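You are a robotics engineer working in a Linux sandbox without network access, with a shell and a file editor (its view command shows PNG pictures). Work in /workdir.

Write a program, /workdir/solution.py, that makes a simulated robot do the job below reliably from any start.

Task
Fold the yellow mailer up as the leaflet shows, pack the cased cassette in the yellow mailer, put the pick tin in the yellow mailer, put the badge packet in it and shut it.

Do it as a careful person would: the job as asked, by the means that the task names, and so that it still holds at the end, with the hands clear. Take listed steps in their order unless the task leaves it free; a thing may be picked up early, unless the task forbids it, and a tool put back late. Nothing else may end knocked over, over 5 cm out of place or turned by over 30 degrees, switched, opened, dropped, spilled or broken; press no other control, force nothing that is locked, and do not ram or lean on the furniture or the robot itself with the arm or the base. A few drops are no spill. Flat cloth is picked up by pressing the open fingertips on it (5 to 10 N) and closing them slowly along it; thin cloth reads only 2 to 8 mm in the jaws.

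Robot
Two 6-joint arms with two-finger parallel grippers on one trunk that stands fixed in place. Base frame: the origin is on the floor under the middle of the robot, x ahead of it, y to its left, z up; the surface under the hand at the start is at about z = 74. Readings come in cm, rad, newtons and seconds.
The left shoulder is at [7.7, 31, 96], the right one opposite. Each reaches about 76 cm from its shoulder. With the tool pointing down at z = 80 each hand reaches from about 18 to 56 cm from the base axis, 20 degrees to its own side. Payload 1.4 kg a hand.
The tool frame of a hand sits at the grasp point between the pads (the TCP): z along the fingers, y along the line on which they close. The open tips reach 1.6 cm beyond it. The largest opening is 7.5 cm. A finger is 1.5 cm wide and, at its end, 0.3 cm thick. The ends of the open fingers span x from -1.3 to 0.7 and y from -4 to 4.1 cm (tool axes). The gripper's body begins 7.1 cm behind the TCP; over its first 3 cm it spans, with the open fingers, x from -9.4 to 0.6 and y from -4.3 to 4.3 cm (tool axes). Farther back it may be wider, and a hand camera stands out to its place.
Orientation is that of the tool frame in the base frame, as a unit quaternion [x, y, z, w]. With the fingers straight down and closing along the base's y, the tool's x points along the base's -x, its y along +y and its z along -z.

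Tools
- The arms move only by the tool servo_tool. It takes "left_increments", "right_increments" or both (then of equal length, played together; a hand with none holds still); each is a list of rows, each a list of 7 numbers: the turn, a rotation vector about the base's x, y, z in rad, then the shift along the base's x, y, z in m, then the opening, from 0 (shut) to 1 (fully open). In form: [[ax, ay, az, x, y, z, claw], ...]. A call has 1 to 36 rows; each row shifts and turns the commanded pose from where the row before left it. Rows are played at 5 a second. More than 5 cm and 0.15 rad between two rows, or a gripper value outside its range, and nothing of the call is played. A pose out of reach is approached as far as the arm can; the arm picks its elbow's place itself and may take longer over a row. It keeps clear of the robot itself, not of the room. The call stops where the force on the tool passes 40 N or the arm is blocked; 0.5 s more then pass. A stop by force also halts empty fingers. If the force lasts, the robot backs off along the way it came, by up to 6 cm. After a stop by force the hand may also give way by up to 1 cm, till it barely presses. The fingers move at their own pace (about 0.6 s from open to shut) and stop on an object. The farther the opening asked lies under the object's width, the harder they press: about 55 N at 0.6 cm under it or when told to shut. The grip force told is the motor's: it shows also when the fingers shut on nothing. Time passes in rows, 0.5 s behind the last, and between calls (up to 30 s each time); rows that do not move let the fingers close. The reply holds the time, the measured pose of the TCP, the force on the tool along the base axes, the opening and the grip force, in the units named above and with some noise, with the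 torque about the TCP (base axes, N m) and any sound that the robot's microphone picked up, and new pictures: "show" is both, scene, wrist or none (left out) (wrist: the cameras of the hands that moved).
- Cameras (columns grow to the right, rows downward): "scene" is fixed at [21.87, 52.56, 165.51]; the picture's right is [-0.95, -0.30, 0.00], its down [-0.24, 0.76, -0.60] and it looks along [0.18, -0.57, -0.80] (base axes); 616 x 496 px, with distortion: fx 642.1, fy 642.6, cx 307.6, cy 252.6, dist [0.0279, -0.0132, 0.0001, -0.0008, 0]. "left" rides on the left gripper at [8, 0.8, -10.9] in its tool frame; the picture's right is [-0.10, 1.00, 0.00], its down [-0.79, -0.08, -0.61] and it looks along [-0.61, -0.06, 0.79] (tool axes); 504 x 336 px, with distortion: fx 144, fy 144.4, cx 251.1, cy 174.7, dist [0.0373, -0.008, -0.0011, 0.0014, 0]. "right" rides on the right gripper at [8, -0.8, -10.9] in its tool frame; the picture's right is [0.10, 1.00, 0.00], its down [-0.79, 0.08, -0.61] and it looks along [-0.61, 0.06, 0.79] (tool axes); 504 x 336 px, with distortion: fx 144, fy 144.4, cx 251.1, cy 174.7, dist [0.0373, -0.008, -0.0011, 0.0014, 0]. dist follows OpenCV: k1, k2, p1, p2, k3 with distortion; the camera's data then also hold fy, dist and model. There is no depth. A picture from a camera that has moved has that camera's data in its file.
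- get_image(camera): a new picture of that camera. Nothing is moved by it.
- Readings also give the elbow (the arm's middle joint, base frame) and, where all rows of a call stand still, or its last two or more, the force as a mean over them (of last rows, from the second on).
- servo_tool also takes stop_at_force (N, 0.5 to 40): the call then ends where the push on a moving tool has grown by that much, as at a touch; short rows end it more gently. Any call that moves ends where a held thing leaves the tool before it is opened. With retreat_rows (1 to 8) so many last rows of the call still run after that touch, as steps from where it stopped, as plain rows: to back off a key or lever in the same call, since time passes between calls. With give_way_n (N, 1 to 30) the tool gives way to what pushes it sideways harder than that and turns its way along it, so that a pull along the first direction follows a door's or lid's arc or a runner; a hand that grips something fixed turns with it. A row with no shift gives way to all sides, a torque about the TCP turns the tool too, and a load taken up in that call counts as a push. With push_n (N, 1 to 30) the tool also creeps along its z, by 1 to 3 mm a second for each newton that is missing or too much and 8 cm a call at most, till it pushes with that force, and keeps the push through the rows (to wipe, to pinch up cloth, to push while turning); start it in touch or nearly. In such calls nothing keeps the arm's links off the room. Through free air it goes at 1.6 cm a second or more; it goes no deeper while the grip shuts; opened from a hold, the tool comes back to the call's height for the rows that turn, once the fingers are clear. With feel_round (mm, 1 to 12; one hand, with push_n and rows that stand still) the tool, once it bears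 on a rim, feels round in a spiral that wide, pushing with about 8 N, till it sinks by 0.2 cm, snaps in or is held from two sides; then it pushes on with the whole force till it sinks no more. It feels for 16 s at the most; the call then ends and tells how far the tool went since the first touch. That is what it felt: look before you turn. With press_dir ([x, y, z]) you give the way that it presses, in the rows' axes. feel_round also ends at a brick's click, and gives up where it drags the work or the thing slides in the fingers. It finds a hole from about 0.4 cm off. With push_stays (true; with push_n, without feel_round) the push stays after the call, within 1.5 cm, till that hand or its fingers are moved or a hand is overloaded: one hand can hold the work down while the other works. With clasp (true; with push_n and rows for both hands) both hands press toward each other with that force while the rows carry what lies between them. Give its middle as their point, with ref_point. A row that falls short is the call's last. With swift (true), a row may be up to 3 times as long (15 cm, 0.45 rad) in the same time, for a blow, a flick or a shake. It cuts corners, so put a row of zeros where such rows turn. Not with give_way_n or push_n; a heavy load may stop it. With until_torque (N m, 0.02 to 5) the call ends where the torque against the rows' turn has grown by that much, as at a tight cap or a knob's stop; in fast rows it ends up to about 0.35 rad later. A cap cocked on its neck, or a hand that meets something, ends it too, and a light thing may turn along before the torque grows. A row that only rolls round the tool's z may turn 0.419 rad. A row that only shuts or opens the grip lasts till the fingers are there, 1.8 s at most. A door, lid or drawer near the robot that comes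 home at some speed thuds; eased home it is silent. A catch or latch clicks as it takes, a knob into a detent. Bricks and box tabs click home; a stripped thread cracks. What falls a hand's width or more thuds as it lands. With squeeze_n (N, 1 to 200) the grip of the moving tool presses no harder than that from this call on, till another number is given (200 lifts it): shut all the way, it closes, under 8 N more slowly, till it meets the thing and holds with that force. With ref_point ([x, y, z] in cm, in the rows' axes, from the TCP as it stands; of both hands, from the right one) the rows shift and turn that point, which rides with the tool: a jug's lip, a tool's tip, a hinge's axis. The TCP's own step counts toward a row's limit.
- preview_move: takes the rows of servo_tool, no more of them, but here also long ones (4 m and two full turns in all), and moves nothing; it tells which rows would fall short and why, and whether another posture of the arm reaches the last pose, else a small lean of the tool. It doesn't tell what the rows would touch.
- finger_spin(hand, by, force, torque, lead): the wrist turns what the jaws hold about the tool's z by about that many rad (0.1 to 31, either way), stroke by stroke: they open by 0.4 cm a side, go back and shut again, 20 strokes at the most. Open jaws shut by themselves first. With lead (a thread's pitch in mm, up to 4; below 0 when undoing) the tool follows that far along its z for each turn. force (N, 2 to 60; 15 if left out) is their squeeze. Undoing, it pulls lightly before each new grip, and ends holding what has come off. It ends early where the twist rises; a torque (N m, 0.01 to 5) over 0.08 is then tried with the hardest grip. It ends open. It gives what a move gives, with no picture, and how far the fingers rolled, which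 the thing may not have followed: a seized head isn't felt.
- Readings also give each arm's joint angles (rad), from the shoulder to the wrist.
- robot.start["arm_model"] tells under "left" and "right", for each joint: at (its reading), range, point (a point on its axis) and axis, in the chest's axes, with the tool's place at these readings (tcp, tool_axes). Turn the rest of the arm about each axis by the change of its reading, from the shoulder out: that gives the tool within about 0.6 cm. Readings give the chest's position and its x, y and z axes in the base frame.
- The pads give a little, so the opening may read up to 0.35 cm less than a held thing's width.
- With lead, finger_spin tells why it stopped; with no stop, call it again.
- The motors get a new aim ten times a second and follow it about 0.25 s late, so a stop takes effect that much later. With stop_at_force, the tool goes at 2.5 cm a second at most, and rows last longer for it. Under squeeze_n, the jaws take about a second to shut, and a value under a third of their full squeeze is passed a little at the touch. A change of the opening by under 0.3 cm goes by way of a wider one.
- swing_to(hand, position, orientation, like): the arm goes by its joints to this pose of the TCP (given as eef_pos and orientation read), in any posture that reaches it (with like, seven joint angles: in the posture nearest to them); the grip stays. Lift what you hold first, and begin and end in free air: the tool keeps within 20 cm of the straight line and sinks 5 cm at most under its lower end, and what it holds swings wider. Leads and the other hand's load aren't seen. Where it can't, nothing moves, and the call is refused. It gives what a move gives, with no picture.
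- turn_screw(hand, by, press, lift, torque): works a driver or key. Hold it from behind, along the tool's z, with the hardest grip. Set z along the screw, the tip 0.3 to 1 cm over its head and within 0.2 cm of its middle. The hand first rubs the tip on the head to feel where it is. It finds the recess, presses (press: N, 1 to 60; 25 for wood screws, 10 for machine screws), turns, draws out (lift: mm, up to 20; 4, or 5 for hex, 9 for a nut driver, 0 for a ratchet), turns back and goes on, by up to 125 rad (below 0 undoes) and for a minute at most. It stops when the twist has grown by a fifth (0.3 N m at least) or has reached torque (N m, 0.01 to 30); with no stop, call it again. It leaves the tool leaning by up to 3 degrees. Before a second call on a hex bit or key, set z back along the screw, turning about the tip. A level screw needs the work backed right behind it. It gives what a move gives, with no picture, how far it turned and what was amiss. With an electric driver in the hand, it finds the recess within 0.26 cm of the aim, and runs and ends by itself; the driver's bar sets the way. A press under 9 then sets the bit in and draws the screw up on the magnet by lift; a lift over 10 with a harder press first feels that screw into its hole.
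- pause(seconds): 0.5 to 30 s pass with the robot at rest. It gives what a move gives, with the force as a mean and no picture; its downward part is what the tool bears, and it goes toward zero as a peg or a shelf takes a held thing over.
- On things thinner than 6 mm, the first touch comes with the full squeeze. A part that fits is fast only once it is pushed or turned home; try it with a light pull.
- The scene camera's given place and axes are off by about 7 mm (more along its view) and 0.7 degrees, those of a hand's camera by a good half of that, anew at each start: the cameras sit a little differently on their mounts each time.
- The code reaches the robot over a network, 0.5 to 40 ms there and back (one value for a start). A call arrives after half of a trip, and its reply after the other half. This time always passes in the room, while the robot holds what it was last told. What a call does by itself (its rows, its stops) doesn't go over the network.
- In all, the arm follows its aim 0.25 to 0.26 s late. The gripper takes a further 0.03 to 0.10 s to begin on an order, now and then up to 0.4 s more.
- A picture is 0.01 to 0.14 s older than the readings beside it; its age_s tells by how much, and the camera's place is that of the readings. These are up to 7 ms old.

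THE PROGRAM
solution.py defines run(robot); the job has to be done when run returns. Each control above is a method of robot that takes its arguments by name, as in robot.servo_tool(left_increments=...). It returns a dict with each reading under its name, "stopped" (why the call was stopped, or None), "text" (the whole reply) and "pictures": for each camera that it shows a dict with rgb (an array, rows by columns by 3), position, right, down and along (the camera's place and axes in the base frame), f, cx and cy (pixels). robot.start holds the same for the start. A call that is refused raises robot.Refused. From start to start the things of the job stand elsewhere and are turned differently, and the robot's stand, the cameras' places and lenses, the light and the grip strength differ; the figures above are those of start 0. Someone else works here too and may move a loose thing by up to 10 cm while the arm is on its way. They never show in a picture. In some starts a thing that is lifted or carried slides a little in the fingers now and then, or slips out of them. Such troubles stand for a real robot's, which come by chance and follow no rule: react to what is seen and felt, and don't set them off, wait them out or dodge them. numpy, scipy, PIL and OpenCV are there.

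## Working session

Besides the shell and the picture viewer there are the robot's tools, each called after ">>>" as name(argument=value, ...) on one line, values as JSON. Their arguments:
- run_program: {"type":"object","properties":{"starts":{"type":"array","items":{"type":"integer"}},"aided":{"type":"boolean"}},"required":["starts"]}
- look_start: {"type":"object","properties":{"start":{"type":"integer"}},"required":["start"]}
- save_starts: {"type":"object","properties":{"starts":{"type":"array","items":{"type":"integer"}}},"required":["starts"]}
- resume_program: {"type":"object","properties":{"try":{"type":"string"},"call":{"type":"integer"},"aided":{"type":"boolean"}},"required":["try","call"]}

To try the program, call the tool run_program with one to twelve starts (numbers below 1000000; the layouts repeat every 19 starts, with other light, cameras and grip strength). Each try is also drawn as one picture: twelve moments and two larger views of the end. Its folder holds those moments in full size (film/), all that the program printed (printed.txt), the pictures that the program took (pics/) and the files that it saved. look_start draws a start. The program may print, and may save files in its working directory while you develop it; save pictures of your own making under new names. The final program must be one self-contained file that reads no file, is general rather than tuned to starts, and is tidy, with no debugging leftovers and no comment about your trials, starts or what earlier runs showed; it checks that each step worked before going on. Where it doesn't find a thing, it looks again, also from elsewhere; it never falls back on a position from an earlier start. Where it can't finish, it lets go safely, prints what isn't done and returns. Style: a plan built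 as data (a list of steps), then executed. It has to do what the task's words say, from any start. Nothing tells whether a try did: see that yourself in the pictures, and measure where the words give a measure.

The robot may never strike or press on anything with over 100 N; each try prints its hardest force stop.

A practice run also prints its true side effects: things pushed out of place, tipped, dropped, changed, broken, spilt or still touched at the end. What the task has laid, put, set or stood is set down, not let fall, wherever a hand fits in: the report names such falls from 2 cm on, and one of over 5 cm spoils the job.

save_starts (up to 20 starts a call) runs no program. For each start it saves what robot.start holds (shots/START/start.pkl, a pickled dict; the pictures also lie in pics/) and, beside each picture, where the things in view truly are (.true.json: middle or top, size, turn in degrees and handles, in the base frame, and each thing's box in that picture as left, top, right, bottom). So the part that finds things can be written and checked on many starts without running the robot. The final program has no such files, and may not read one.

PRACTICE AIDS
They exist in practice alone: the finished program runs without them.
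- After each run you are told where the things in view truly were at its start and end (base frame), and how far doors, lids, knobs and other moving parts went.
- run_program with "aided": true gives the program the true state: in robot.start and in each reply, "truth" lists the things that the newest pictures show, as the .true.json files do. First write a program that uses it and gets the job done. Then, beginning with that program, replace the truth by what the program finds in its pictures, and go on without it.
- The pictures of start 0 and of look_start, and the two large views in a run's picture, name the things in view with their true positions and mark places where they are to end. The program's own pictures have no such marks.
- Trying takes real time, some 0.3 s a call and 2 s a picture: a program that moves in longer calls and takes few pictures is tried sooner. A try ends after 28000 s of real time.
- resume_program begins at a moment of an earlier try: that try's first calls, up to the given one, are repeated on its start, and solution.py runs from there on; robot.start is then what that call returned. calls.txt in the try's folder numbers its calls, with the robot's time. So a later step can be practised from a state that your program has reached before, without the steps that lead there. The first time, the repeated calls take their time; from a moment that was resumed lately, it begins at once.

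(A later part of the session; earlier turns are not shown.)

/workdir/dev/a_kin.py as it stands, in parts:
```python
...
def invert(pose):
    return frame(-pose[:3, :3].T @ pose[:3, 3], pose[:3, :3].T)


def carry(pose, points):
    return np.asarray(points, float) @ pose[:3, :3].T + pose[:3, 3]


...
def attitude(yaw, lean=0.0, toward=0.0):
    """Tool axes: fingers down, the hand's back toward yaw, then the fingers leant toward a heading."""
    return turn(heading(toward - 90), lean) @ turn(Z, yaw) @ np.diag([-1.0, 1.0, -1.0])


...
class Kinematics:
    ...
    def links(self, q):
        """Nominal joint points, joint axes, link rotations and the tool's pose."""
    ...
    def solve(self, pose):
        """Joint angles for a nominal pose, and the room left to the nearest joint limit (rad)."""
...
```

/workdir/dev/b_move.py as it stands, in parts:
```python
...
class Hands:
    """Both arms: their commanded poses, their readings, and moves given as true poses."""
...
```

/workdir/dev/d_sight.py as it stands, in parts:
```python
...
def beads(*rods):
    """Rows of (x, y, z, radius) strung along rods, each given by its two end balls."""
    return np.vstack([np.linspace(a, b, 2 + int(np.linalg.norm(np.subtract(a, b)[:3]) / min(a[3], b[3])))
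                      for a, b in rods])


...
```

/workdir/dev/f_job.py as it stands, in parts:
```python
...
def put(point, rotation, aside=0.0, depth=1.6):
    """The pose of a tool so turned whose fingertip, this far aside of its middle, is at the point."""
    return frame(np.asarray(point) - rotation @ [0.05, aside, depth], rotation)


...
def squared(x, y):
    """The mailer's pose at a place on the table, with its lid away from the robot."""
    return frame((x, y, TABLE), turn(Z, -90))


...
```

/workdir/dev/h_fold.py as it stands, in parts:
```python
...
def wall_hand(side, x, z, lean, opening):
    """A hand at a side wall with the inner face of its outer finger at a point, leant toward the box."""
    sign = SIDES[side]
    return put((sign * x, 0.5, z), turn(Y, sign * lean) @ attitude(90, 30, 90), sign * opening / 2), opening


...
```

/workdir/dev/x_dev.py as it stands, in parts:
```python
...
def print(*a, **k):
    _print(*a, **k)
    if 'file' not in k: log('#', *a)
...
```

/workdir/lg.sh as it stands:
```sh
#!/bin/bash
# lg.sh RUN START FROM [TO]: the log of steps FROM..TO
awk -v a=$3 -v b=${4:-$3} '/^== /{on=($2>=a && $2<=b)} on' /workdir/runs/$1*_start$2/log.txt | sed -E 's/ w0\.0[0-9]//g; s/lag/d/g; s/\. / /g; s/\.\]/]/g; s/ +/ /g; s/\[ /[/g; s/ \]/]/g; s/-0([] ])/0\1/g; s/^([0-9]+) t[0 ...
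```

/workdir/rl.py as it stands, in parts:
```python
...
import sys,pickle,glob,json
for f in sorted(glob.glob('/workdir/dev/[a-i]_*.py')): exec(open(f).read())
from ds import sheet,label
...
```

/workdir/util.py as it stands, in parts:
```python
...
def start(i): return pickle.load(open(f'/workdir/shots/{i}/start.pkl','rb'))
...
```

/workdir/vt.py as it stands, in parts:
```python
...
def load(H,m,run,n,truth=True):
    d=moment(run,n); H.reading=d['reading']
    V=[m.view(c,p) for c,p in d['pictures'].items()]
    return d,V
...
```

```bash
cd /workdir && ./lg.sh 070 20 1 3 | cut -c1-170 | head -70
```

```text
== 1 make room for folding call 23 t 17
== 2 square the blank up call 23 t 17
 LOOK1 pics..21 ok 0.56/418 0.4s M[42.2 8 74 -105] err[-0.5 -0.6 0] 
27 1039 R[12.2 0.1 12] d[-0.2 -0.1 0] F[7 -6 -1] L[-12.1 0.3 12.1] d[0.1 -0.2 -0.1] F[0 -10 -2]
 LOOK2 pics..24 ok 0.91/378 0.4s M[42.4 8.2 74 -104.7] err[-0.3 -0.4 0.3] 
31 1041 R[11.9 0.2 2.2] d[0.1 -0.2 -0.2] F[1 0 1] L[-12.2 0.2 2.3] d[0.2 -0.2 -0.3] F[0 1 1]
32 1042 R[11.8 0.2 0.2] d[0.2 -0.2 -1.4] F[3 -2 6] L[-12.2 0.2 0.6] d[0.2 -0.2 -1.8] F[1 -4 7]
33 1043>927 R[12 0.3 0.2] d[1.1 -0.7 -1.4] F[-3 2 6] L[-11.9 0.2 0.7] d[1.1 -1.8 -2] F[-3 5 8]
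34 1043>927 R[13 0 0.2] d[2 -1.4 -1.3] F[-4 3 5] L[-10.6 -0.9 0.7] d[1.7 -3.6 -2.1] F[-3 5 6] M[42 8 74.1 -104 0]
35 1043>927 R[14.6 -1 0] d[2.2 -1.5 -1.3] F[-4 6 5] L[-8.3 -3.4 0.6] d[1.3 -4.5 -2.1] F[-3 7 8] M[40.2 6.8 74.1 -101 0]
36 1043>927 R[16 -1.8 0] d[2.2 -1.5 -1.3] F[-3 2 6] L[-6.6 -5.8 0.5] d[0.8 -4.9 -2] F[-2 6 7] M[38.5 6 74.1 -98 0]
37 1043>927 R[16.9 -2.3 -0.1] d[2.5 -1.6 -1.3] F[-4 2 5] L[-5.4 -7.7 0.5] d[0.5 -5.3 -2] F[-1 3 8] M[37.3 5.4 74.1 -96 0]
38 1043>927 R[18 -2.8 -0.1] d[2.7 -1.7 -1.3] F[-3 1 7] L[-4.1 -9.6 0.4] d[0.3 -5.7 -2] F[-1 7 9] M[36 4.8 74.1 -93 0]
39 1043>927 R[18.8 -3.3 -0.2] d[3 -1.9 -1.2] F[-3 2 6] L[-2.9 -11.2 0.4] d[0.3 -6.2 -2] F[-2 4 9] M[34.8 4.2 74.1 -91 0] !left hand out of reach, approached as far as the
# Trouble (square the blank up): the arms left hand out of reach, approached as far as the arm can: row 3 (row 3: the arm would meet the robot's body; short by 0.6 cm and
40 1659 R[18.2 -3.6 0] d[0.5 0.3 -0.2] F[-4 1 6] w2.95
41 1661 R[22 -5.6 2.2] d[-2.6 1.9 1.4] F[-1 1 -1] w3.01
42 1659 L[-1.7 -11.5 0.5] d[-1 0.2 -0.1] F[0 3 10] w2.98 M[34.3 4.3 74.2 -91 0]
43 1661 L[-3.2 -17.6 2.4] d[0.5 5.1 2.1] F[2 4 -2] w2.99 M[33.3 5 74.2 -90 0]
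44 1662>944 R[29.5 -3.8 15] d[-2.6 1.7 1.4] F[-1 0 -1] w4.04 L[-14 -18.4 15] d[0 5.4 2.2] F[0 1 0] w3.99
 LOOK3 pics..27 ok 0.73/398 0.9s M[33 4.7 73.9 -89.7] err[-0.3 -0.3 0.3] 
 LOOK4 pics..30 ok 0.73/397 0.4s M[33 4.8 73.9 -89.6] err[-0.3 -0.2 0.4] 
51 1039 R[14.7 -2.7 10.6] d[-2.5 2.6 1.2] F[4 -5 -1] L[-13.7 -5.3 10.5] d[1.6 5.2 1.8] F[-4 -4 0]
 LOOK5 pics..33 ok 0.66/379 0.4s M[32.8 4.7 74 -89.6] err[-0.5 -0.3 0.4] 
55 1041 R[14.7 -2.4 0.7] d[-2.5 2.3 1.2] F[-1 1 2] L[-13.6 -5.1 0.6] d[1.6 5 1.7] F[-1 -1 4]
56 1042 R[14.6 -2.5 0.4] d[-2.4 2.3 -1.8] F[3 -2 18] L[-13.6 -5.1 0] d[1.5 4.9 -0.9] F[-1 0 22] M[33.1 5 75.1 -90 15]
57 1043>927 R[14.7 -2.4 0.5] d[-2.4 2.8 -1.9] F[0 -1 16] L[-13.6 -5 0] d[1.8 5.5 -0.8] F[-1 1 19] M[33 5 75.3 -90 20]
58 1043>927 R[14.6 -2.2 0.2] d[-3.7 5 -1.7] F[3 -5 12] L[-13.8 -4.7 0.6] d[3.2 9.5 -1.1] F[-2 -5 14] M[33.3 5 74.2 -90 0]
59 1043>927 R[14.6 -1.2 0.2] d[-4.9 6.7 -1.8] F[4 -7 9] L[-13.4 -2.5 0.7] d[4.3 11.2 -1.1] F[-4 -7 9] M[34.7 4.8 74.2 -92 0]
60 1043>927 R[14 1.2 0.3] d[-5.4 6.8 -1.9] F[8 -11 9] L[-12.8 -1.2 0.7] d[5 10.5 -1.2] F[-6 -6 10] M[36.3 4.8 74.2 -90 0]
61 1043>927 R[13.3 2.8 0.3] d[-5.3 6.4 -1.9] F[7 -6 8] L[-12.2 -0.4 0.7] d[5.4 10.4 -1.2] F[-6 -7 10] M[37.1 4.7 74.2 -89 0]
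62 1043>927 R[13.2 3.6 0.3] d[-5.1 6.1 -1.9] F[7 -8 8] L[-11.6 0.4 0.7] d[5.4 10.3 -1.2] F[-6 -7 10] M[37.6 4.6 74.1 -88 0]
63 1043>927 R[13.3 4.2 0.3] d[-4.9 5.9 -1.9] F[9 -12 10] L[-11.2 1.1 0.7] d[5.4 10.2 -1.2] F[-7 -9 10] M[38.1 4.6 74.1 -88 0]
64 1043>927 R[13.2 4.2 0.3] d[-4.7 5.7 -1.9] F[0 1 10] L[-11.2 1.1 0.7] d[5.4 10.2 -1.2] F[-6 -5 10]
65 1043>927 R[13.2 4.2 0.3] d[-4.6 5.6 -1.9] F[0 1 9] L[-11.2 1.1 0.7] d[5.4 10.2 -1.2] F[-7 -5 10]
66 1043>927 R[13.3 4.2 0.3] d[-4.5 5.4 -1.9] F[0 0 9] L[-11.1 1.1 0.8] d[5.4 10.2 -1.2] F[-6 -5 10]
67 1043>927 R[13.3 4.2 0.3] d[-4.4 5.3 -1.9] F[0 -1 8] L[-11.1 1.1 0.7] d[5.3 10.2 -1.2] F[-7 -5 10]
68 1043>927 R[13.3 4.2 0.3] d[-4.3 5.2 -1.9] F[0 1 10] L[-11.1 1.1 0.7] d[5.3 10.2 -1.2] F[-6 -5 10]
69 1043>933 R[13.7 4 0.1] d[-0.5 0.3 -1.4] F[-4 5 13] L[-11.4 0.9 0.4] d[0.6 3.6 -1.4] F[2 5 20]
70 1045>944 R[23.2 -3.9 15.6] d[-2 2.3 1.2] F[-2 3 1] w4.05 L[-22.6 -7.2 15.4] d[1.5 5.4 1.9] F[1 2 0] w4.06
 LOOK6 pics..36 ok 0.81/427 0.4s M[37.8 4.5 74 -87.8] err[-0.2 -0.1 0.2] 
== 3 fold the left back ear call 73 t 74
74 1200 R[10.5 -0.7 10.6] d[-2.3 2.6 1.2] F[2 -1 -1] w4.05 L[-17 4.1 11.8] d[1.7 5.2 1.9] F[0 -3 1] w3.70
75 1201>915 R[6.1 6.9 0.6] d[-2.5 2.5 0.7] F[6 -7 3] w4.05
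76 1201>916 R[6 6.8 0.4] d[-2.4 2.5 -4.2] F[7 -8 20] w3.98
77 1202 L[-17.2 4.1 4.3] d[1.6 5.2 1.9] F[3 -7 3] w3.70
 LOOK7 pics..39 ok 0.71/308 0.5s M[37.8 4.5 74 -87.5] err[-0.2 -0.1 0.5] lbe=-1(0)
81 1206 L[-16.8 4.3 2.1] d[2 5 -0.4] F[-3 -3 8] w3.66
82 1207 L[-16 4.6 2] d[4.5 4.8 -0.2] F[-15 2 11] w3.67
83 1210 L[-12 3.7 3.5] d[1.9 5.6 2.5] F[0 0 -1] w3.71
84 1211 L[-17.2 4.2 4.3] d[1.7 5.2 1.9] F[1 1 2] w3.71
 LOOK8 pics..42 ok 0.69/319 0.5s M[37.9 4.4 74 -87.5] err[-0.1 -0.2 0.5] lbe=-1(0)
88 1206 L[-16.7 4.3 2.1] d[1.9 5.1 -0.4] F[-4 -4 8] w3.64
89 1207 L[-16 4.5 2] d[4.5 4.9 -0.2] F[-17 2 10] w3.69
90 1210 L[-11.9 3.6 3.4] d[1.8 5.7 2.5] F[0 1 0] w3.71
91 1211 L[-17.2 4.2 4.3] d[1.7 5.1 1.9] F[2 -4 1] w3.71
 LOOK9 pics..45 ok 0.70/317 0.5s M[37.9 4.4 74 -87.5] err[-0.1 -0.2 0.5] lbe=-1(0)
95 1206 L[-16.6 4.4 2] d[1.8 5 -0.4] F[-2 -3 8] w3.67
96 1207 L[-16.1 4.5 2] d[4.5 4.8 -0.2] F[-16 2 10] w3.70
97 1210 L[-11.8 3.7 3.6] d[1.6 5.5 2.3] F[2 -7 2] w3.70
98 1211 L[-17.2 4.1 4.4] d[1.7 5.2 1.8] F[1 1 -2] w3.70
 LOOK10 pics..48 ok 0.69/318 0.5s M[37.9 4.4 74 -87.4] err[-0.1 -0.2 0.6] lbe=-1(0)
102 1206 L[-16.8 4.3 2.1] d[2 5.1 -0.4] F[-4 -2 7] w3.69
103 1207 L[-16 4.5 2] d[4.5 4.9 -0.2] F[-16 2 10] w3.69
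104 1210 L[-11.8 3.7 3.5] d[1.6 5.6 2.4] F[-1 4 -1] w3.72
105 1211 L[-17.1 4.1 4.4] d[1.6 5.2 1.8] F[1 -3 0] w3.72
# Trouble (fold the left back ear): the finger does not get under the left back ear.
106 1659 R[7 6.5 0.6] d[-0.7 0.4 -0.2] F[-1 0 5] w4.96
107 1661 R[8.4 3.1 2.3] d[-2.3 2.7 1.8] F[-1 2 -1] w4.92 M[37.5 4.4 74.2 -88 0]
108 1659 L[-18.9 -1 2.8] d[1.7 5 1.8] F[1 1 0] w4.70
```

View /workdir/runs/070_start19/film.png

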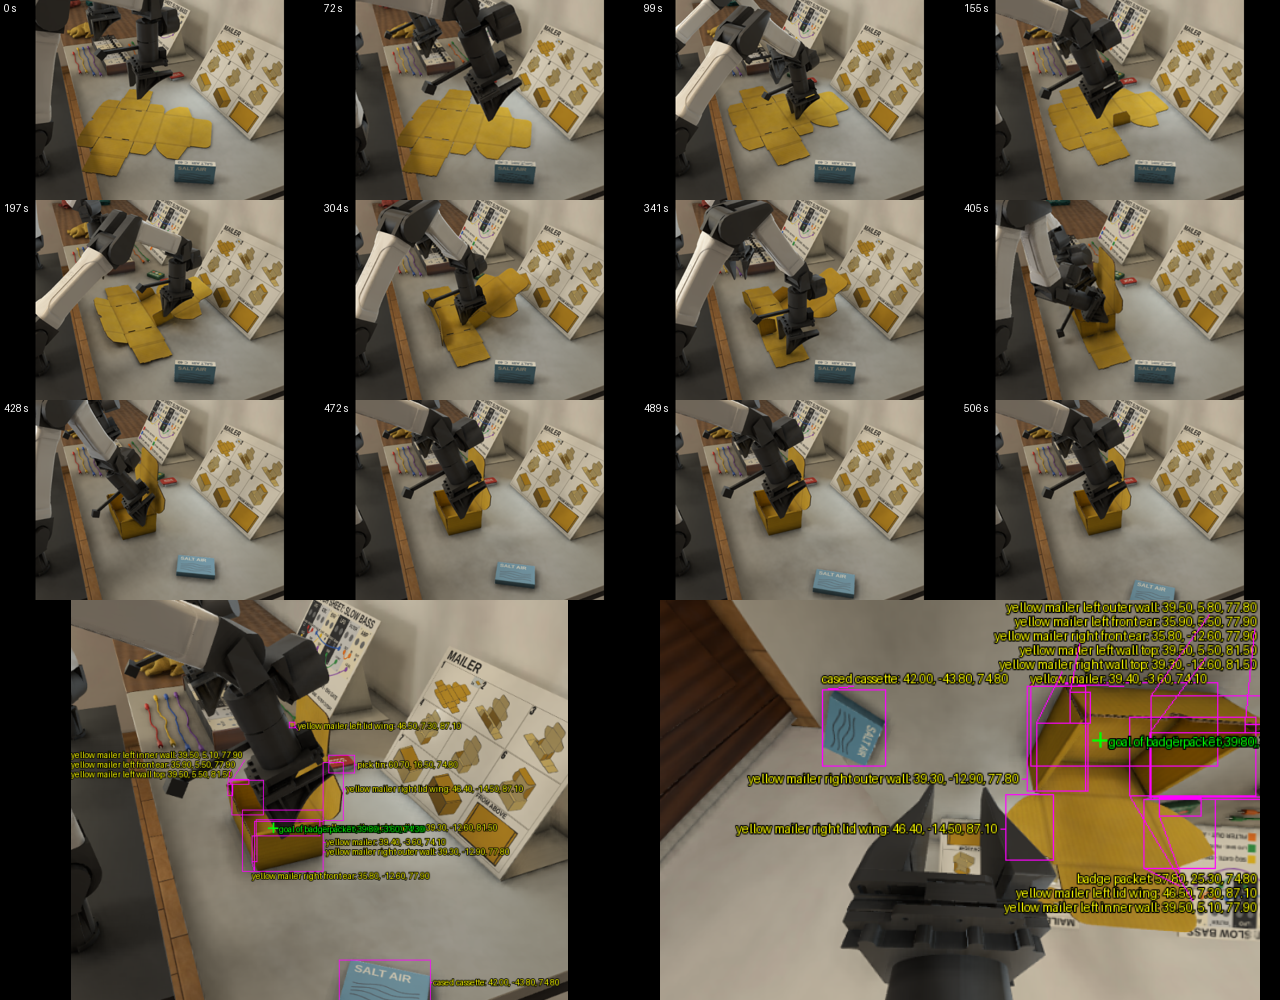

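```bash
cd /workdir && ./lg.sh 070 19 12 15 | cut -c1-190 | head -75; grep -n "STOP" runs/070*/log.txt | cut -c1-220
```

```text
== 12 roll the left wall in call 246 t 359
247 1226>915 L[-16.4 -1.8 1.6] d[-0.1 -0.1 -0.1] F[1 1 2] w7.49
248 1226>916 L[-16.3 -1.7 0.2] d[-0.2 -0.2 -2.2] F[-2 -10 25] w7.48
249 1234>883 R[16.4 -0.1 9.6] d[0.1 0.1 0.8] F[0 -1 -2] w7.49
250 1393>1236 R[9.2 8.4 11.6] d[-0.1 -0.1 0.5] F[1 -4 0] w3.04
 LOOK27 pics..101 ok 0.87/593 0.8s M[37.2 -3.4 74 -91.1] err[0.2 0.4 -0.1] 
254 1393>1238 R[9.2 8.4 4.8] d[-0.2 -0.1 0.3] F[-2 2 2] w3.04
255 1393>1239 R[9 8.3 4.8] d[0.1 0 0.3] F[-1 2 1] w0.22
256 1468>1394 R[9 3.2 4.5] d[0.1 -0.6 0.1] F[1 2 3] w0.22 | bw=92
257 1468>1397 L[-20 -1.8 7.7] d[0 -0.1 0.3] F[0 -1 -3] w7.49
 LOOK28 pics..104 ok 0.73/592 0.5s M[37.2 -3.4 73.9 -91.1] err[0.2 0.4 -0.1] bw=93(92)
261 1469>1431 R[9.7 3.5 4.9] d[0.2 -0.5 0] F[-1 0 2] w0.22 L[-27.9 0.6 8] d[-0.1 -0.1 0] F[4 -4 2] | row=8 M[36.9 -3.9 75.4 -91 8]
262 1469>1432 L[-21.5 0.9 1.6] d[0 -0.3 -0.1] F[-1 1 3]
263 1469>1433 R[9.1 3.5 4.9] d[0 -0.5 0.1] F[2 -1 3] w0.22 L[-19.4 0.7 4.8] d[0.1 -0.1 0.4] F[-1 1 -3] | row=1 bw=89 low=22 lwt=9 liw=8 M[36.8 -3.9 74.3 -90 1]
264 1469>1434 L[-9.5 0.5 10.3] d[0.3 0 0.6] F[-1 -2 1] | rbe=93 low=85 lwt=5 liw=4
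 LOOK29 pics..107 ok 0.84/523 0.7s M[36.9 -3.7 74 -89.9] err[0.1 0.4 0.1] low=86(85)
268 1469>1440 L[-8.6 1.1 8.1] d[-0.1 -0.5 -0.2] F[-2 2 -2] w6.19 | low=90 lwt=36 liw=14
269 1469>1441 L[-7.4 1.5 4.2] d[-1 -0.9 -0.7] F[0 -1 2] w5.57 | lwt=96 liw=38
270 1470>1452 L[-8.2 1.9 3.9] d[-1.7 -1.4 -1.1] F[-8 -4 2] w1.77 | lwt=70 liw=105 M[37.1 -5 74.3 -90 1] STOP stopped in row 6 (left hand): the held thing left the tool; the commanded pose is
271 1470>1452 L[-8 2 3.9] d[-1.8 -1.4 -1.2] F[-1 0 0] w1.87 STOP stopped in row 2 (left hand): the held thing left the tool; the commanded pose is now the 
272 1470>1452 L[-8.1 1.6 3.8] d[-1.8 -1 -1] F[2 1 4] w1.68 | liw=108
273 1470>1453 L[-8 1.6 4.3] d[-1.9 -1 -1.5] F[-3 -1 6] w1.20 | rbe=96 liw=112
274 1470>1454 L[-8 1.4 3.7] d[-0.8 -0.8 -0.6] F[3 2 1] w0.82 | lwt=60 liw=120
275 1470>1456 L[-8 1.4 3.7] d[-0.8 -0.8 -0.6] F[2 1 0] w0.87
276 1470>1458 L[-7.9 1.9 0.9] d[-1 -1.3 -2.3] F[-2 -2 10] w0.94 | lwt=81 liw=99 !heard: click, click
277 1470>1458 L[-7.9 1.9 0.8] d[-1 -1.3 -3.2] F[-1 -4 17] w0.94
278 1470>1458 L[-7.9 1.9 0.7] d[-1 -1.3 -4.1] F[-4 -7 22] w0.94 | lwt=88 liw=92
279 1470>1461 L[-9.1 0.2 2.7] d[0.1 0.4 0.3] F[0 0 -1] w2.52 M[36.8 -4.6 74.3 -89 1]
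 LOOK30 pics..110 ok 0.81/374 0.4s M[37.1 -4.3 74 -89.3] err[0.3 0.3 -0.3] 
== 13 roll the right wall in call 282 t 405
283 1475 L[-9.1 2.3 4.2] d[0.1 0.2 0] F[-1 0 0] w3.03
284 1476 L[-8.9 2.3 4.2] d[0 0.2 0] F[0 0 0] w0.87
285 1477 R[8.9 3.6 5] d[-0.6 -0.7 -0.1] F[0 0 1] w3.01 | rbe=90
286 1478 R[22.9 0.7 14.1] d[-0.8 -0.6 0] F[1 -4 -2]
 LOOK31 pics..113 ok 0.87/453 0.4s M[36.9 -4.3 74.1 -89.2] err[0.2 0.2 -0.2] 
290 1480>1431 R[28.9 1.2 8] d[-0.8 -0.6 0] F[-4 -2 1] L[-10 2.3 4] d[0.3 0.4 0.3] F[2 2 0] w0.87 | lbe=90 M[36.3 -4 75.1 -89 6]
291 1480>1432 R[22.4 1.3 1.4] d[-0.8 -0.7 0.1] F[3 1 1] cassette[47.5 -34.9 74.8 -29 0]
292 1480>1433 R[20.7 1.6 5] d[-1.3 -1 0.2] F[3 1 -2] L[-9.4 2.3 4.3] d[0.4 0.4 0] F[-4 -2 1] w0.87 | row=19 rwt=10 riw=9 M[36.6 -4 74.4 -89 1]
293 1480>1434 R[10.4 1.4 10.6] d[-1 -0.8 0.2] F[2 1 2] | row=81 rwt=5 riw=4
 LOOK32 pics..116 ok 0.85/380 0.7s M[36.7 -3.6 74.2 -89.2] err[0.1 0.4 -0.2] row=81(81)
297 1480>1440 R[9.7 1.6 8.3] d[-0.9 -1.1 -0.5] F[1 -1 0] w6.25 | row=90 rwt=31 riw=13
298 1480>1441 R[8.2 2.1 4.2] d[0.2 -1.5 -0.7] F[0 -1 2] w5.58 | rwt=98 riw=43
299 1481 L[-8.6 2.7 4.1] d[0.3 0.3 -0.1] F[-1 -1 1] w2.94 | bw=86 riw=37 lwt=84 M[36.7 -4.9 74.1 -89 0]
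300 1482>944 L[-22 -2.7 16.4] d[0.1 0.3 0.1] F[-1 -5 -3] w3.95
 LOOK33 pics..119 ok 0.79/579 0.5s M[36.9 -4.7 73.9 -89.6] err[0.2 0.3 -0.6] 
304 1484>1452 R[9.5 2.3 3.3] d[0.5 -1.7 -0.5] F[-2 0 1] w1.68 | rwt=69 riw=111 M[37.6 -4.9 74.2 -92 0]
305 1484>1453 R[8 2.9 4.3] d[1.9 -2.3 -1.5] F[2 -1 8] w0.92 | rwt=66 riw=114 M[38.2 -4 74.7 -92 4]
306 1484>1454 R[9.4 1.8 3.4] d[-0.4 -1.2 -0.3] F[-4 4 -3] w0.86 M[37.1 -5.1 74.5 -93 3]
307 1484>1456 R[9.5 1.8 3.3] d[-0.5 -1.2 -0.3] F[-1 1 0] w0.90
308 1484>1458 R[9.2 2.7 1.5] d[-0.3 -2 -2.9] F[3 -9 23] w0.94 | rwt=89 riw=91 M[37.7 -5 74.2 -93 0] !heard: click, click
309 1484>1461 R[9.9 1.2 2.9] d[-0.9 -0.6 0.2] F[-1 -1 -1] w2.45 M[37.1 -5.6 74.1 -94 0]
310 1485 R[10 -1.3 10.9] d[-1 -0.6 0.2] F[0 1 -2] w2.95
311 1486>944 R[20.2 -2.6 17] d[-0.8 -0.6 0.2] F[0 -2 -3] w4.06 L[-22.9 -3.1 17] d[0.1 0.2 0] F[0 0 0] w3.95
 LOOK34 pics..122 ok 0.79/879 0.4s M[37.4 -5.3 73.8 -94.1] err[0.3 0.3 -0.1] 
== 14 set the box in the middle call 314 t 441
315 1491>1404 L[-9.1 2.2 3.7] d[0.1 0.3 -0.2] F[-2 -2 2] w3.16
316 1491>1405 L[-9 2.2 3.7] d[0.1 0.3 -0.2] F[0 -1 1] w0.87 | liw=96
317 1504>1492 L[-11.3 3.8 3.8] d[-0.2 0.4 0] F[1 0 1] w0.86 M[39.4 -3.5 74.2 -90 0]
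318 1505>1497 L[-8.8 2.1 3.5] d[-0.1 0.4 0] F[-1 -2 0] w3.15
319 1505>1498 L[-9 -3.2 12] d[0.1 0.2 0.1] F[5 3 -1] w3.15
320 1499>944 L[-21.1 -6.1 17.1] d[0 0.1 -0.1] F[1 0 0] w3.94
 LOOK35 pics..125 ok 0.83/906 0.4s M[39.8 -3.2 73.7 -90.6] err[0.4 0.4 -0.6] lwt=90(83) liw=90(96)
== 15 pack the cased cassette call 323 t 453
324 1158>944 R[21.8 -5 17.1] d[-0.8 -0.6 0.1] F[0 0 -1] w4.06 L[-21.2 -6.2 17.3] d[0 0.1 -0.1] F[1 2 1] w3.94
 LOOK36 pics..128 ok 0.83/906 0.4s M[39.8 -3.2 73.7 -90.6] err[0.4 0.4 -0.6] lwt=90(83) liw=90(96)
 SEARCH cased cassette pics..130 0.94 [47.7 -34.7 74.8 150.1] size[10.9 6.9 1.7] err[0.2 0.2 0 -0.9]
330 1163>1094 R[32.3 8.9 8.1] d[-0.7 -0.6 -0.6] F[0 -1 0] w7.50
 FIT cased cassette pics..131 0.87 [47.7 -34.7 74.8 152.2] size[10.9 6.9 1.7] err[0.2 0.2 0 1.2]
332 1163>1101 R[32.3 9.1 2.1] d[-0.7 -0.8 -1.6] F[0 -3 5] w7.49
333 1163>1102 R[31.9 9.5 2] d[-0.4 -1.2 -1.4] F[0 -1 4] cassette[46 -37.6 74.8 -31 0]
# Trouble (pack the cased cassette): the right fingers read 0.0 cm.
334 1659 R[32.7 10.3 2.6] d[-0.7 -0.8 -0.6] F[0 -3 1] w3.01
335 1661 R[32.6 10 5.8] d[-0.7 -0.6 0.2] F[0 5 -1] w3.01
336 1659 L[-21.3 -6.4 17.4] d[0 0.2 0] F[0 -1 -3] w4.96
337 1662>944 R[21.8 -4.9 17.2] d[-0.9 -0.7 0] F[0 3 1] w3.97 L[-21.3 -6.4 17.4] d[0.1 0.3 -0.2] F[0 -1 0] w4.02
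runs/070_start19/log.txt:212:270 t391 roll_left_wa:1470>seat_side_wa:1452 L[-8.2 1.9 3.9] lag[-1.7 -1.4 -1.1] F[-8 -4 2] w1.77 | lwt=70 liw=105 M[ 37.1  -5.   74.3 -90.    1. ] STOP stopped in row 6 (left hand): the held
runs/070_start19/log.txt:213:271 t392 roll_left_wa:1470>seat_side_wa:1452 L[-8. 2. 3.9] lag[-1.8 -1.4 -1.2] F[-1 0 0] w1.87 STOP stopped in row 2 (left hand): the held thing left the tool; the commanded pose is now the 
runs/070_start21/log.txt:208:267 t394 roll_left_wa:1470>seat_side_wa:1452 L[-8.6 1.7 4. ] lag[-1.3 -1.1 -1.3] F[-6 -2 0] w1.92 | lwt=74 liw=106 M[ 38.1  -9.   74.2 -89.    0. ] STOP stopped in row 6 (left hand): the held
runs/070_start21/log.txt:234:300 t434 roll_right_w:1484>seat_side_wa:1452 R[8.3 2.1 3.9] lag[1.7 -1.5 -1.2] F[3 -3 1] w1.84 | rwt=69 riw=110 M[ 38.6  -7.5  74.1 -89.    0. ] STOP stopped in row 6 (right hand): the held t
```

```bash
cd /workdir && for s in 21 24; do ./lg.sh 070 $s 0 15 | grep -E "cassette|^==|^#" | cut -c1-170 | tail -n +1 | grep -B1 -E "cassette\[|FIT cased|SEARCH cased" | grep -v "^--" | head -16; echo; done
```

```text
== 0 find the mailer and the things to pack call 0 t 0
4 957 R[11.9 0 14.7] d[0.2 0.3 0.3] F[-1 2 0] w7.51 L[-11.7 -2.5 15.2] d[-0.1 0.3 -0.2] F[-1 -2 -1] w7.53 M[39.2 -10 74.1 -94 0] cassette[56.4 -41.2 77.4 9 90] tin[47 20.
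 SEARCH cased cassette pics..18 0.82 [56.2 -41.2 77.5 7] size[10.9 1.7 6.9] err[-0.2 0 0 -2]
== 4 fold the right back ear call 93 t 120
101 1206 R[15.2 10.9 2.8] d[-0.4 -1.3 -1.6] F[-1 -3 4] w3.72 cassette[57.5 -41.4 77.4 7 90]
102 1207 R[13 10.7 2.2] d[-1.4 -1.1 -0.8] F[8 1 4] w3.72 cassette[57.5 -40.4 74.8 7 0]
== 15 pack the cased cassette call 320 t 460
 SEARCH cased cassette pics..130 0.86 [57.3 -40.9 74.8 5.7] size[10.9 6.9 1.7] err[-0.2 -0.5 0 -1.3]
 FIT cased cassette pics..131 0.86 [57.3 -40.9 74.8 5] size[10.9 6.9 1.7] err[-0.2 -0.5 0 -2]
330 1163>1102 R[37.8 18.1 2.3] d[-0.2 -0.6 -1] F[0 -1 2] cassette[58.4 -43.5 74.8 9 0]
# Trouble (pack the cased cassette): the right fingers read 0.0 cm.
331 1659 R[38.1 18.2 2.5] d[-0.3 0 -0.2] F[-1 -3 0] w3.02 cassette[58.3 -42.6 74.8 8 0]
 SEARCH cased cassette pics..139 0.83 [58 -43 74.8 -173.4] size[10.9 6.9 1.7] err[-0.3 -0.4 0 -1.4]
 FIT cased cassette pics..140 0.85 [58 -42.9 74.8 -170.5] size[10.9 6.9 1.7] err[-0.3 -0.3 0 1.5]
347 1163>1102 R[39.9 18.7 2.2] d[-0.3 -0.4 -1] F[-1 -2 2] cassette[59.4 -45.5 74.8 10 0]
# Trouble (pack the cased cassette): the right fingers read 0.1 cm.

== 0 find the mailer and the things to pack call 0 t 0
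4 957 R[11.8 2.1 15.1] d[0.1 0.1 0] F[0 0 0] w7.47 L[-12.1 0.9 15.2] d[0.1 0 -0.2] F[-1 -2 0] w7.51 M[36.1 -8.6 74.1 -93 0] cassette[34.6 -37.5 77.4 -16 90] tin[32.4 27.2
 SEARCH cased cassette pics..18 0.92 [34.5 -37.1 77.5 -15.8] size[10.9 1.7 6.9] err[-0.1 0.4 0 0.2]
== 13 roll the right wall in call 289 t 417
298 1480>1432 R[21.7 0.8 2.1] d[-0.2 -0.3 -0.6] F[1 -1 2] | row=-10 rwt=-4 riw=-3 cassette[34.5 -37.6 74.8 -16 0]
# Trouble (roll the right wall in): the left fingers read 0.0 cm.
321 1475 L[-8.8 3.3 5.4] d[-0.2 -0.8 -1.1] F[-3 -1 4] w2.96 M[38.9 -11.4 74.1 -91 0] cassette[34.4 -39.5 74.8 -12 0]
# Trouble (roll the right wall in): the left fingers read 0.0 cm.
324 1659 L[-8.6 3.4 4.9] d[-0.2 -0.2 -0.1] F[-2 -1 2] w2.99 M[39.2 -12.1 74.1 -91 0] cassette[34.4 -40.2 74.8 -12 0]
```

```bash
cd /workdir && grep -h "STOP" runs/070_start19/log.txt | head -1 | cut -c150-; grep -h "left the tool" runs/070_start19/calls.txt | head -2 | cut -c1-400; ./lg.sh 070 21 12 14 | cut -c1-150 | grep -A12 -E "1452" | grep -v LOOK | head -34; ./lg.sh 070 24 13 13 | cut -c1-170 | head -16
```

```text
TOP stopped in row 6 (left hand): the held thing left the tool; the commanded pose is now the 
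267 1470>1452 L[-8.6 1.7 4] d[-1.3 -1.1 -1.3] F[-6 -2 0] w1.92 | lwt=74 liw=106 M[38.1 -9 74.2 -89 0] STOP stopped in row 6 (left hand): the held thin
268 1470>1452 L[-8.4 1.7 4.4] d[-1.4 -1.1 -1.7] F[7 4 -1] w1.57 | rbe=94 lwt=68 liw=110
269 1470>1453 L[-8.4 1.7 4.4] d[-1.5 -1.1 -1.7] F[-6 -2 8] w1.25 | lwt=63 liw=117
270 1470>1454 L[-8.1 1.6 3.9] d[-0.8 -1 -0.8] F[2 2 3] w0.82 | lwt=59 liw=121 M[38 -9.4 74.2 -88 0]
271 1470>1456 L[-8.2 1.6 3.9] d[-0.7 -1 -0.8] F[-2 -2 0] w0.88
272 1470>1458 L[-8.1 2 1.3] d[-0.7 -1.4 -2.7] F[-2 -2 10] w0.93 | lwt=80 liw=100 !heard: click, click
273 1470>1458 L[-8.1 2 1.2] d[-0.7 -1.4 -3.6] F[-2 -4 15] w0.93
274 1470>1458 L[-8.1 2 1.2] d[-0.7 -1.4 -4.6] F[-6 -7 21] w0.92
275 1470>1461 L[-9.2 0.4 2.5] d[0.3 0.1 0.5] F[1 1 -2] w2.50 M[37.8 -8.7 74.3 -88 1]
== 13 roll the right wall in call 278 t 408
279 1475 L[-9.2 2.6 4.1] d[0.2 0 0.1] F[5 2 -2] w2.99
280 1476 L[-8.9 2.5 4.1] d[0 0 0.1] F[1 1 0] w0.85
281 1477 R[8.7 3.1 5.2] d[-0.1 -0.3 -0.4] F[1 -1 0] w2.97 | rbe=90
--
300 1484>1452 R[8.3 2.1 3.9] d[1.7 -1.5 -1.2] F[3 -3 1] w1.84 | rwt=69 riw=110 M[38.6 -7.5 74.1 -89 0] STOP stopped in row 6 (right hand): the held th
301 1484>1452 R[8.7 2.2 3.8] d[1.2 -1.6 -1.1] F[-1 -2 3] w1.65
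302 1484>1453 R[7.3 2.8 4.4] d[2.5 -2.2 -1.8] F[1 -1 10] w0.98 | rwt=61 riw=118 M[39.1 -6.8 74.5 -88 2]
303 1484>1454 R[8.4 2 4] d[0.5 -1.4 -0.9] F[-3 4 1] w0.83 M[38.4 -7.6 74.5 -89 2]
304 1484>1456 R[8.5 2 3.9] d[0.4 -1.4 -0.9] F[-2 1 1] w0.83
305 1484>1458 R[7.6 5.3 3.6] d[1.3 -4.5 -5] F[2 -8 24] w0.83 M[41.7 -6.9 74.5 -89 2]
306 1484>1461 R[9.5 0.6 2.9] d[-0.5 -0.1 0.1] F[-2 0 -3] w2.46 | rwt=69 riw=108 bw=86 M[40.1 -8.5 74.1 -93 0]
307 1485 R[9.6 -2.1 10.8] d[-0.6 0.1 0.3] F[0 1 0] w2.96
308 1486>944 R[20.6 -4.6 16.7] d[-0.4 0.1 0.4] F[-1 3 0] w4.00 L[-22.1 -3.7 16.8] d[0.2 0 0.2] F[0 0 -1] w3.95
== 14 set the box in the middle call 311 t 448
312 1491>1404 L[-9.2 2.4 3.5] d[0.2 0.2 0.1] F[-3 -3 1] w3.24
313 1491>1405 L[-9 2.5 3.6] d[0 0 0] F[1 -1 2] w0.84 | lwt=77 liw=103
314 1504>1492 L[-14.7 1.4 3.6] d[-0.2 -0.1 0.2] F[2 1 0] w0.84 M[40 -3 74.2 -90 1]
== 13 roll the right wall in call 289 t 417
290 1475 L[-8.7 2.6 4.2] d[-0.2 -0.1 0.1] F[2 1 1] w3.00
291 1476 L[-8.8 2.5 4] d[-0.1 0 0.2] F[1 0 0] w0.86
292 1477 R[8.8 2.9 4.9] d[-0.4 -0.2 -0.2] F[1 0 0] w2.99
293 1478 R[22.1 0.1 14] d[-0.1 0 0] F[-1 -2 -1]
 LOOK32 pics..118 ok 0.88/484 0.4s M[36.8 -3.6 74 -90] err[-0.2 0.3 0] 
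297 1480>1431 R[28.1 0.4 8.1] d[-0.1 0.1 0] F[-3 -2 1] L[-9.6 2.6 4.3] d[-0.2 0 0.1] F[-1 -2 2] w0.86 M[36.9 -3.8 75.5 -91 8]
298 1480>1432 R[21.7 0.8 2.1] d[-0.2 -0.3 -0.6] F[1 -1 2] | row=-10 rwt=-4 riw=-3 cassette[34.5 -37.6 74.8 -16 0]
299 1480>1433 R[19.5 0.5 5.1] d[-0.2 0.1 0.1] F[2 0 2] L[-9 2.5 4.3] d[-0.1 0.1 0.1] F[-1 -1 1] w0.86 | row=0 rwt=0 M[37 -3.8 74.2 -90 0]
300 1480>1434 R[9.5 0.7 10.9] d[-0.2 -0.1 -0.1] F[0 -1 3]
 LOOK33 pics..121 ok 0.88/470 0.7s M[36.8 -3.3 74 -89.8] err[-0.2 0.5 0.2] row=-1(0)
# Trouble (roll the right wall in): the right wall did not come up.
304 1659 R[9.7 0.6 11] d[0 0 0] F[-1 -1 0] w3.01
305 1661 R[12.4 -1.3 12.9] d[0.1 -0.1 0.1] F[0 3 -3] w3.01
306 1659 L[-8.6 2.6 4.2] d[-0.2 0 0] F[0 0 1] w2.96
307 1661 L[-8.5 -0.4 6.4] d[-0.2 -0.2 0.3] F[3 3 -1] w2.96
```

```bash
cd /workdir && ./lg.sh 070 24 1 1 | cut -c1-170 | head -30;  ./lg.sh 070 19 5 8 | cut -c1-170 | grep -B6 -A8 "^# Tr"; ./lg.sh 070 24 8 8 | cut -c1-170
```

```text
== 1 make room for folding call 23 t 17
24 1145>1094 L[-35.7 -5.3 7.2] d[0.1 -0.1 -0.1] F[1 0 1] w7.51
 FIT pick tin pics..19 0.88 [32.1 27.6 74.8 105] size[7.1 4.7 1.6] err[-0.3 0.4 0 0]
26 1145>1101 L[-35.6 -5.3 0.3] d[-0.1 -0.2 -0.1] F[0 0 3] w7.51
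27 1145>1102 L[-35.6 -5.5 0.1] d[-0.1 0 0] F[0 -1 0] w4.66
28 1145>1103 L[-35.6 -5.7 3.8] d[-0.1 0.1 0.3] F[-1 2 -3] w4.66 tin[32.4 27.2 78.5 104 0]
29 1150>1111 L[-36.5 -6.5 4.1] d[0 -0.2 0] F[-1 3 -2] w4.66 tin[31.4 28.3 78.8 20 0]
30 1150>1113 L[-36.5 -6.4 0.1] d[0 -0.3 0] F[0 0 0] w4.66 tin[31.5 28.2 74.8 20 0]
31 1150>1115 L[-36.5 -6.4 0.1] d[0 -0.2 0] F[0 0 1] w5.63
32 1150>1116 L[-36.5 -6.7 3.8] d[-0.1 0 0.3] F[0 1 -2] w5.63
33 1151>944 L[-27.1 -3.3 16.5] d[-0.1 0 0.3] F[1 3 0] w3.95
34 1145>1094 L[-28.7 14 7.5] d[-0.1 -0.2 -0.3] F[1 3 1] w7.48
 FIT badge packet pics..20 0.87 [51.1 19.8 74.8 -41.5] size[7 5 1.6] err[-0.1 0.2 0 0.5]
36 1145>1101 L[-28.7 14.1 1.6] d[0 -0.3 -1.4] F[-1 -2 7] w7.48 packet[50.6 13.2 74.8 -43 0]
37 1145>1102 L[-28.4 13.9 1.7] d[-0.3 -0.1 -1.4] F[0 -1 5] packet[52.1 14.9 74.8 -44 0]
# Trouble (make room for folding): the left fingers read 0.0 cm.
38 1659 R[29.3 3 22.1] d[0 0 0] F[-1 0 0] w7.47
39 1659 L[-28.3 14.3 1.9] d[-0.1 -0.4 -0.3] F[0 1 0] w2.99
40 1661 L[-28.3 13.9 5.2] d[-0.2 -0.1 0.5] F[2 10 -1] w2.99
41 1662>944 R[14.7 -1.3 16.9] d[0 -0.1 0.1] F[-1 2 0] w4.00 L[-27.1 -3 16.7] d[-0.1 -0.3 0.2] F[0 1 1] w4.00
 LOOK1 pics..23 ok 0.93/452 0.5s M[36 -8.3 74 -92.8] err[-0.1 0.3 0.2] 
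45 1145>1094 L[-28.8 13.9 7.6] d[0 -0.1 -0.4] F[0 -2 0] w7.49
 FIT badge packet pics..24 0.88 [51.7 14.7 74.8 -40.8] size[7 5 1.6] err[-0.1 0.3 0 1.2]
47 1145>1094 L[-23.9 14.9 7.5] d[0.2 -0.2 -0.1] F[0 1 0] w7.49
 FIT badge packet pics..25 0.91 [51.6 14.4 74.8 -42.3] size[7 5 1.6] err[-0.2 0 0 -0.3]
49 1145>1101 L[-23.4 14.8 0.7] d[0.1 -0.2 -0.3] F[0 0 0] w7.49
50 1145>1102 L[-23.4 14.7 0.6] d[0 -0.2 -0.1] F[1 2 2] w4.86
51 1145>1103 L[-23.4 14.6 3.9] d[0 0 0.6] F[-1 -1 -1] w4.86 packet[51.7 14.3 78.1 -42 1]
52 1150>1111 L[-34.8 20.6 4.6] d[0 -0.2 -0.1] F[0 2 0] w4.86 packet[58.3 25.4 78.7 -59 1]
53 1150>1113 L[-34.9 20.7 0.7] d[0.1 -0.2 -0.2] F[0 0 0] w4.86 packet[58.3 25.4 74.9 -60 0]
== 5 crease the back wall call 113 t 142
114 1263>1236 R[8.9 11.2 9.9] d[0.1 -0.2 -0.1] F[-1 1 -1] w2.94
 LOOK10 pics..50 ok 0.91/484 0.4s M[36.4 -2.6 74.1 -87.3] err[0.2 0.4 -0.3] 
118 1263>1238 R[8.9 11.3 5.4] d[0.1 -0.2 -2.6] F[0 1 1] w2.94 !right hand out of reach, approached as far as the arm can: row 4 (row 4: the arm would mee
# Trouble (crease the back wall): the arms right hand out of reach, approached as far as the arm can: row 4 (row 4: the arm would meet the other arm; short by 0.8 cm and 
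119 1659 R[8.9 11.2 5.1] d[0 0.1 0.2] F[0 2 0] w3.98
120 1661 R[9.1 11 8.4] d[-0.2 0.2 0.9] F[1 -6 -2] w3.98
121 1659 L[-3.2 9.9 8.3] d[-0.1 -0.1 -0.1] F[-2 -2 -1] w5.00
122 1661 L[-3.4 9.3 11.4] d[0.1 -0.1 0.6] F[0 0 -1] w5.00
123 1662>944 R[21.1 -3.5 16.4] d[0.2 0 0.4] F[-1 1 1] w3.98 L[-20.3 -1.5 16.8] d[-0.3 -0.1 0.1] F[1 2 0] w3.98
 LOOK11 pics..53 ok 0.93/568 0.5s M[36.5 -2.7 74 -87.4] err[0.3 0.3 -0.4] 
127 1263>1236 R[9.3 10.9 9.6] d[-0.3 0 0.3] F[5 -12 -1] w2.95
 LOOK12 pics..56 ok 0.92/559 0.5s M[36.3 -2.6 74.1 -87.4] err[0.1 0.4 -0.4] 
== 8 raise the back wall halfway call 173 t 223
174 1263>1236 R[9.1 8.5 12.2] d[0 0 -0.2] F[-1 4 0] w2.99
 LOOK17 pics..73 ok 0.70/512 1.0s M[40.6 -1.5 74 -91.1] err[0 0.4 -0.1] 
178 1263>1238 R[9.2 8.6 5.3] d[0 0 -0.3] F[-1 5 1] w2.99
179 1263>1239 R[9.2 8.5 5.2] d[-0.1 0 -0.2] F[1 -1 1] w0.21 | rbe=90
180 1264>883 L[-15.9 -2.8 10.2] d[-0.1 0 0.3] F[0 -1 -3] w7.52
181 1272 R[9.5 4 5.3] d[0 -0.1 -0.3] F[1 0 2] w0.21 | bw=87 rbe=86 M[42.1 -2 74.2 -93 1]
182 1274 R[9.4 8.1 5.8] d[0.1 -0.2 -0.3] F[4 -6 0] w0.21 | bw=45
183 1279>1252 R[9 7.5 5.9] d[0.1 -0.2 -0.4] F[1 0 0] w2.99 | bw=38
184 1279>1253 R[9.4 5.9 11.7] d[-0.3 0.2 0.5] F[3 -4 -3] w2.99
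 LOOK18 pics..76 ok 0.77/639 1.2s M[41.5 -1.6 74.1 -91.4] err[-0.2 0.4 -0.4] bw=38(38)
# Not yet done: raise the back wall halfway.
188 1263>1236 R[9.1 7.8 12.4] d[0 0 -0.1] F[0 -2 1] w2.99
 LOOK19 pics..79 ok 0.74/649 0.8s M[41.5 -1.6 74.1 -91.4] err[-0.2 0.4 -0.4] 
192 1263>1238 R[9.1 7.9 5.7] d[0 -0.1 -0.4] F[0 -1 1] w2.99
193 1263>1239 R[9.1 7.9 5.7] d[0 -0.1 -0.4] F[-1 -1 2] w0.23 | rbe=90
194 1272 R[9.3 2.7 5.4] d[0.1 -0.3 -0.8] F[0 -1 4] w0.23 | bw=92 rbe=87
195 1274 R[9.2 6.9 5.9] d[0.1 -0.3 -0.4] F[2 -7 1] w0.23 | bw=48
196 1279>1252 R[8.9 7.2 6.1] d[0.2 -0.3 -0.5] F[0 1 -1] w2.99 | bw=43
197 1279>1253 R[9.3 5.7 12] d[-0.2 0.1 0.4] F[2 0 -3] w2.99
 LOOK20 pics..82 ok 0.75/654 1.0s M[41.6 -1.4 74.1 -91.8] err[-0.2 0.4 0.2] bw=43(43)
```

```bash
cd /workdir && cat ed.py && cat > t11.py <<'E'
import sys,pickle,glob
for f in sorted(glob.glob('/workdir/dev/[a-i]_*.py')): exec(open(f).read())
np.set_printoptions(precision=1,suppress=True,linewidth=200)
class R: start=pickle.load(open('shots/0/start.pkl','rb'))
H=Hands(R); arm=H.arm['right']
def arm_balls(arm,pose,width):
    joints, axes = arm.links(arm.solve(pose)[0])[:2]
    balls=[beads(*[([*a, 6.0], [*b, 5.5]) for a, b in zip(joints[:3], joints[1:4])])]
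    rods = [((-4.4, 0, -11, 3.6), (-4.4, 0, -21, 4.0)), ((0, 0, -11, 1.2), (8, 0, -11, 1.2)),((8, -0.8, -11, 2.2), (8, 0.8, -11, 2.2))]
    rods += [((x, -3.6, -8.3, 2.3), (x, 3.6, -8.3, 2.3)) for x in (-1, -4.4, -7.8)]
    for sign in (-1, 1):
        inner = sign * width / 2
        rods += [((0, inner + sign * 0.2, 1.1, 1.0), (x, inner + sign * 1.3, -6.2, 2.0)) for x in (-0.5, -3.5, -6.5)]
    hand = beads(*rods); balls.append(np.c_[carry(pose, hand[:, :3]), hand[:, 3]])
    motor = joints[4] + 6.5 * np.sign(arm.axes[4, 0]) * axes[4]
    balls.append(beads(([*joints[3], 4.5], [*motor, 4.5]), ([*joints[4], 4.0], [*motor, 4.5])))
    return np.vstack(balls)
def finger(x, z, lean=62): return put((x, 9.5, z), attitude(90, lean, 180), -2.17), 3.75
sets={'ear':[finger(16.5,4),finger(16,1),finger(15.8,0),finger(12.6,0)],'wall':[wall_hand('right',28,8,50,0),wall_hand('right',26.5,1.5,55,0),wall_hand('right',24,1.5,55,0),wall_hand('right',21.5,1.5,55,0)]}
for mid in (-3,):
  M=squared(36.5,mid)
  for n,ps in sets.items():
    B=np.vstack([arm_balls(arm,M@p,w) for p,w in ps]); B[:,:3]=carry(invert(M),B[:,:3])
    print(n,mid); xs=np.arange(24,48,2); print('    ',' '.join(f'{x:2d}' for x in xs))
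    for y in range(28,-20,-3):
        row=[]
        for x in xs:
            d2=B[:,3]**2-(B[:,0]-x)**2-(B[:,1]-y)**2; z=(B[:,2]-np.sqrt(np.maximum(d2,0)))[d2>0]
            row.append(f'{z.min():2.0f}' if len(z) and z.min()<12 else ' .')
        print(f'{y:4d}',' '.join(row))
E
python3 t11.py; for s in 19 21 24; do ./lg.sh 070 $s 4 4 | grep -m1 LOOK; done
```

```text
def sub(f,*pairs):
    f='/workdir/dev/'+f; s=open(f).read()
    for a,b in pairs:
        assert s.count(a)==1,(f,a,s.count(a))
        s=s.replace(a,b)
    open(f,'w').write(s)
def between(f,a,b,new):
    f='/workdir/dev/'+f; s=open(f).read(); i=s.index(a); j=s.index(b,i) if b else len(s)
    open(f,'w').write(s[:i]+new+s[j:])
ear -3
     24 26 28 30 32 34 36 38 40 42 44 46
  28  .  8  7  7  6  8  .  .  .  .  .  .
  25  8  6  6  5  4  5  7  .  .  .  .  .
  22  9  6  6  5  5  5  9  .  .  .  .  .
  19  2  2  6  6  6  6  .  .  .  .  .  .
  16  1  2  6  6  6  7  9 11  .  .  .  .
  13  1  1  5  6  7  8  9 10  .  .  .  .
  10  1  1  7  .  .  .  .  .  .  .  .  .
   7  .  7  .  .  .  .  .  .  .  .  .  .
   4  .  7  .  .  .  .  .  .  .  .  .  .
   1  5  5  6  .  .  .  .  .  .  .  .  .
  -2  .  .  .  .  .  .  .  .  .  .  .  .
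  -5  .  .  .  .  .  .  .  .  .  .  .  .
  -8  .  .  .  .  .  .  .  .  .  .  .  .
 -11  .  .  .  .  .  .  .  .  .  .  .  .
 -14  .  .  .  .  .  .  .  .  .  .  .  .
 -17  .  .  .  .  .  .  .  .  .  .  .  .
wall -3
     24 26 28 30 32 34 36 38 40 42 44 46
  28  .  .  .  .  .  .  .  .  .  .  .  .
  25  .  .  .  .  .  .  .  .  .  .  .  .
  22  .  .  .  .  .  .  .  .  .  .  .  .
  19  .  .  .  .  .  .  .  .  .  .  .  .
  16  .  .  .  .  .  .  .  .  .  .  .  .
  13  .  .  .  .  .  .  .  .  .  .  .  .
  10  .  .  .  .  .  .  .  .  .  .  .  .
   7  .  .  .  .  .  .  .  .  . 12 11 10
   4  .  .  8  5  6  4  4  4  5 11 10  9
   1  1  1  1  2  3  3  3  3  4 10  9  9
  -2  2  2  2  2  2  2  2  3  7  8  9 10
  -5  .  8  5  2  2  2  2  7  7  8  9 11
  -8  .  .  .  6  6  6 10 10 10 10 10 11
 -11  .  5  3  3  4  4  .  .  .  .  .  .
 -14  .  4  3  3  3  4  .  .  .  .  .  .
 -17  .  .  .  .  .  .  .  .  .  .  .  .
 LOOK7 pics..41 ok 0.74/282 0.5s M[36.5 -2.8 74.1 -87.5] err[0.3 0.2 -0.5] rbe=0(0)
 LOOK8 pics..44 ok 0.71/352 0.5s M[35.3 -7.6 74 -88.7] err[0 -0.4 -0.7] fw=-6(0) rbe=0(0)
 LOOK8 pics..46 ok 0.76/367 0.6s M[34.7 -0.4 74 -89.7] err[-0.1 0.2 0.3] rbe=1(0)
```

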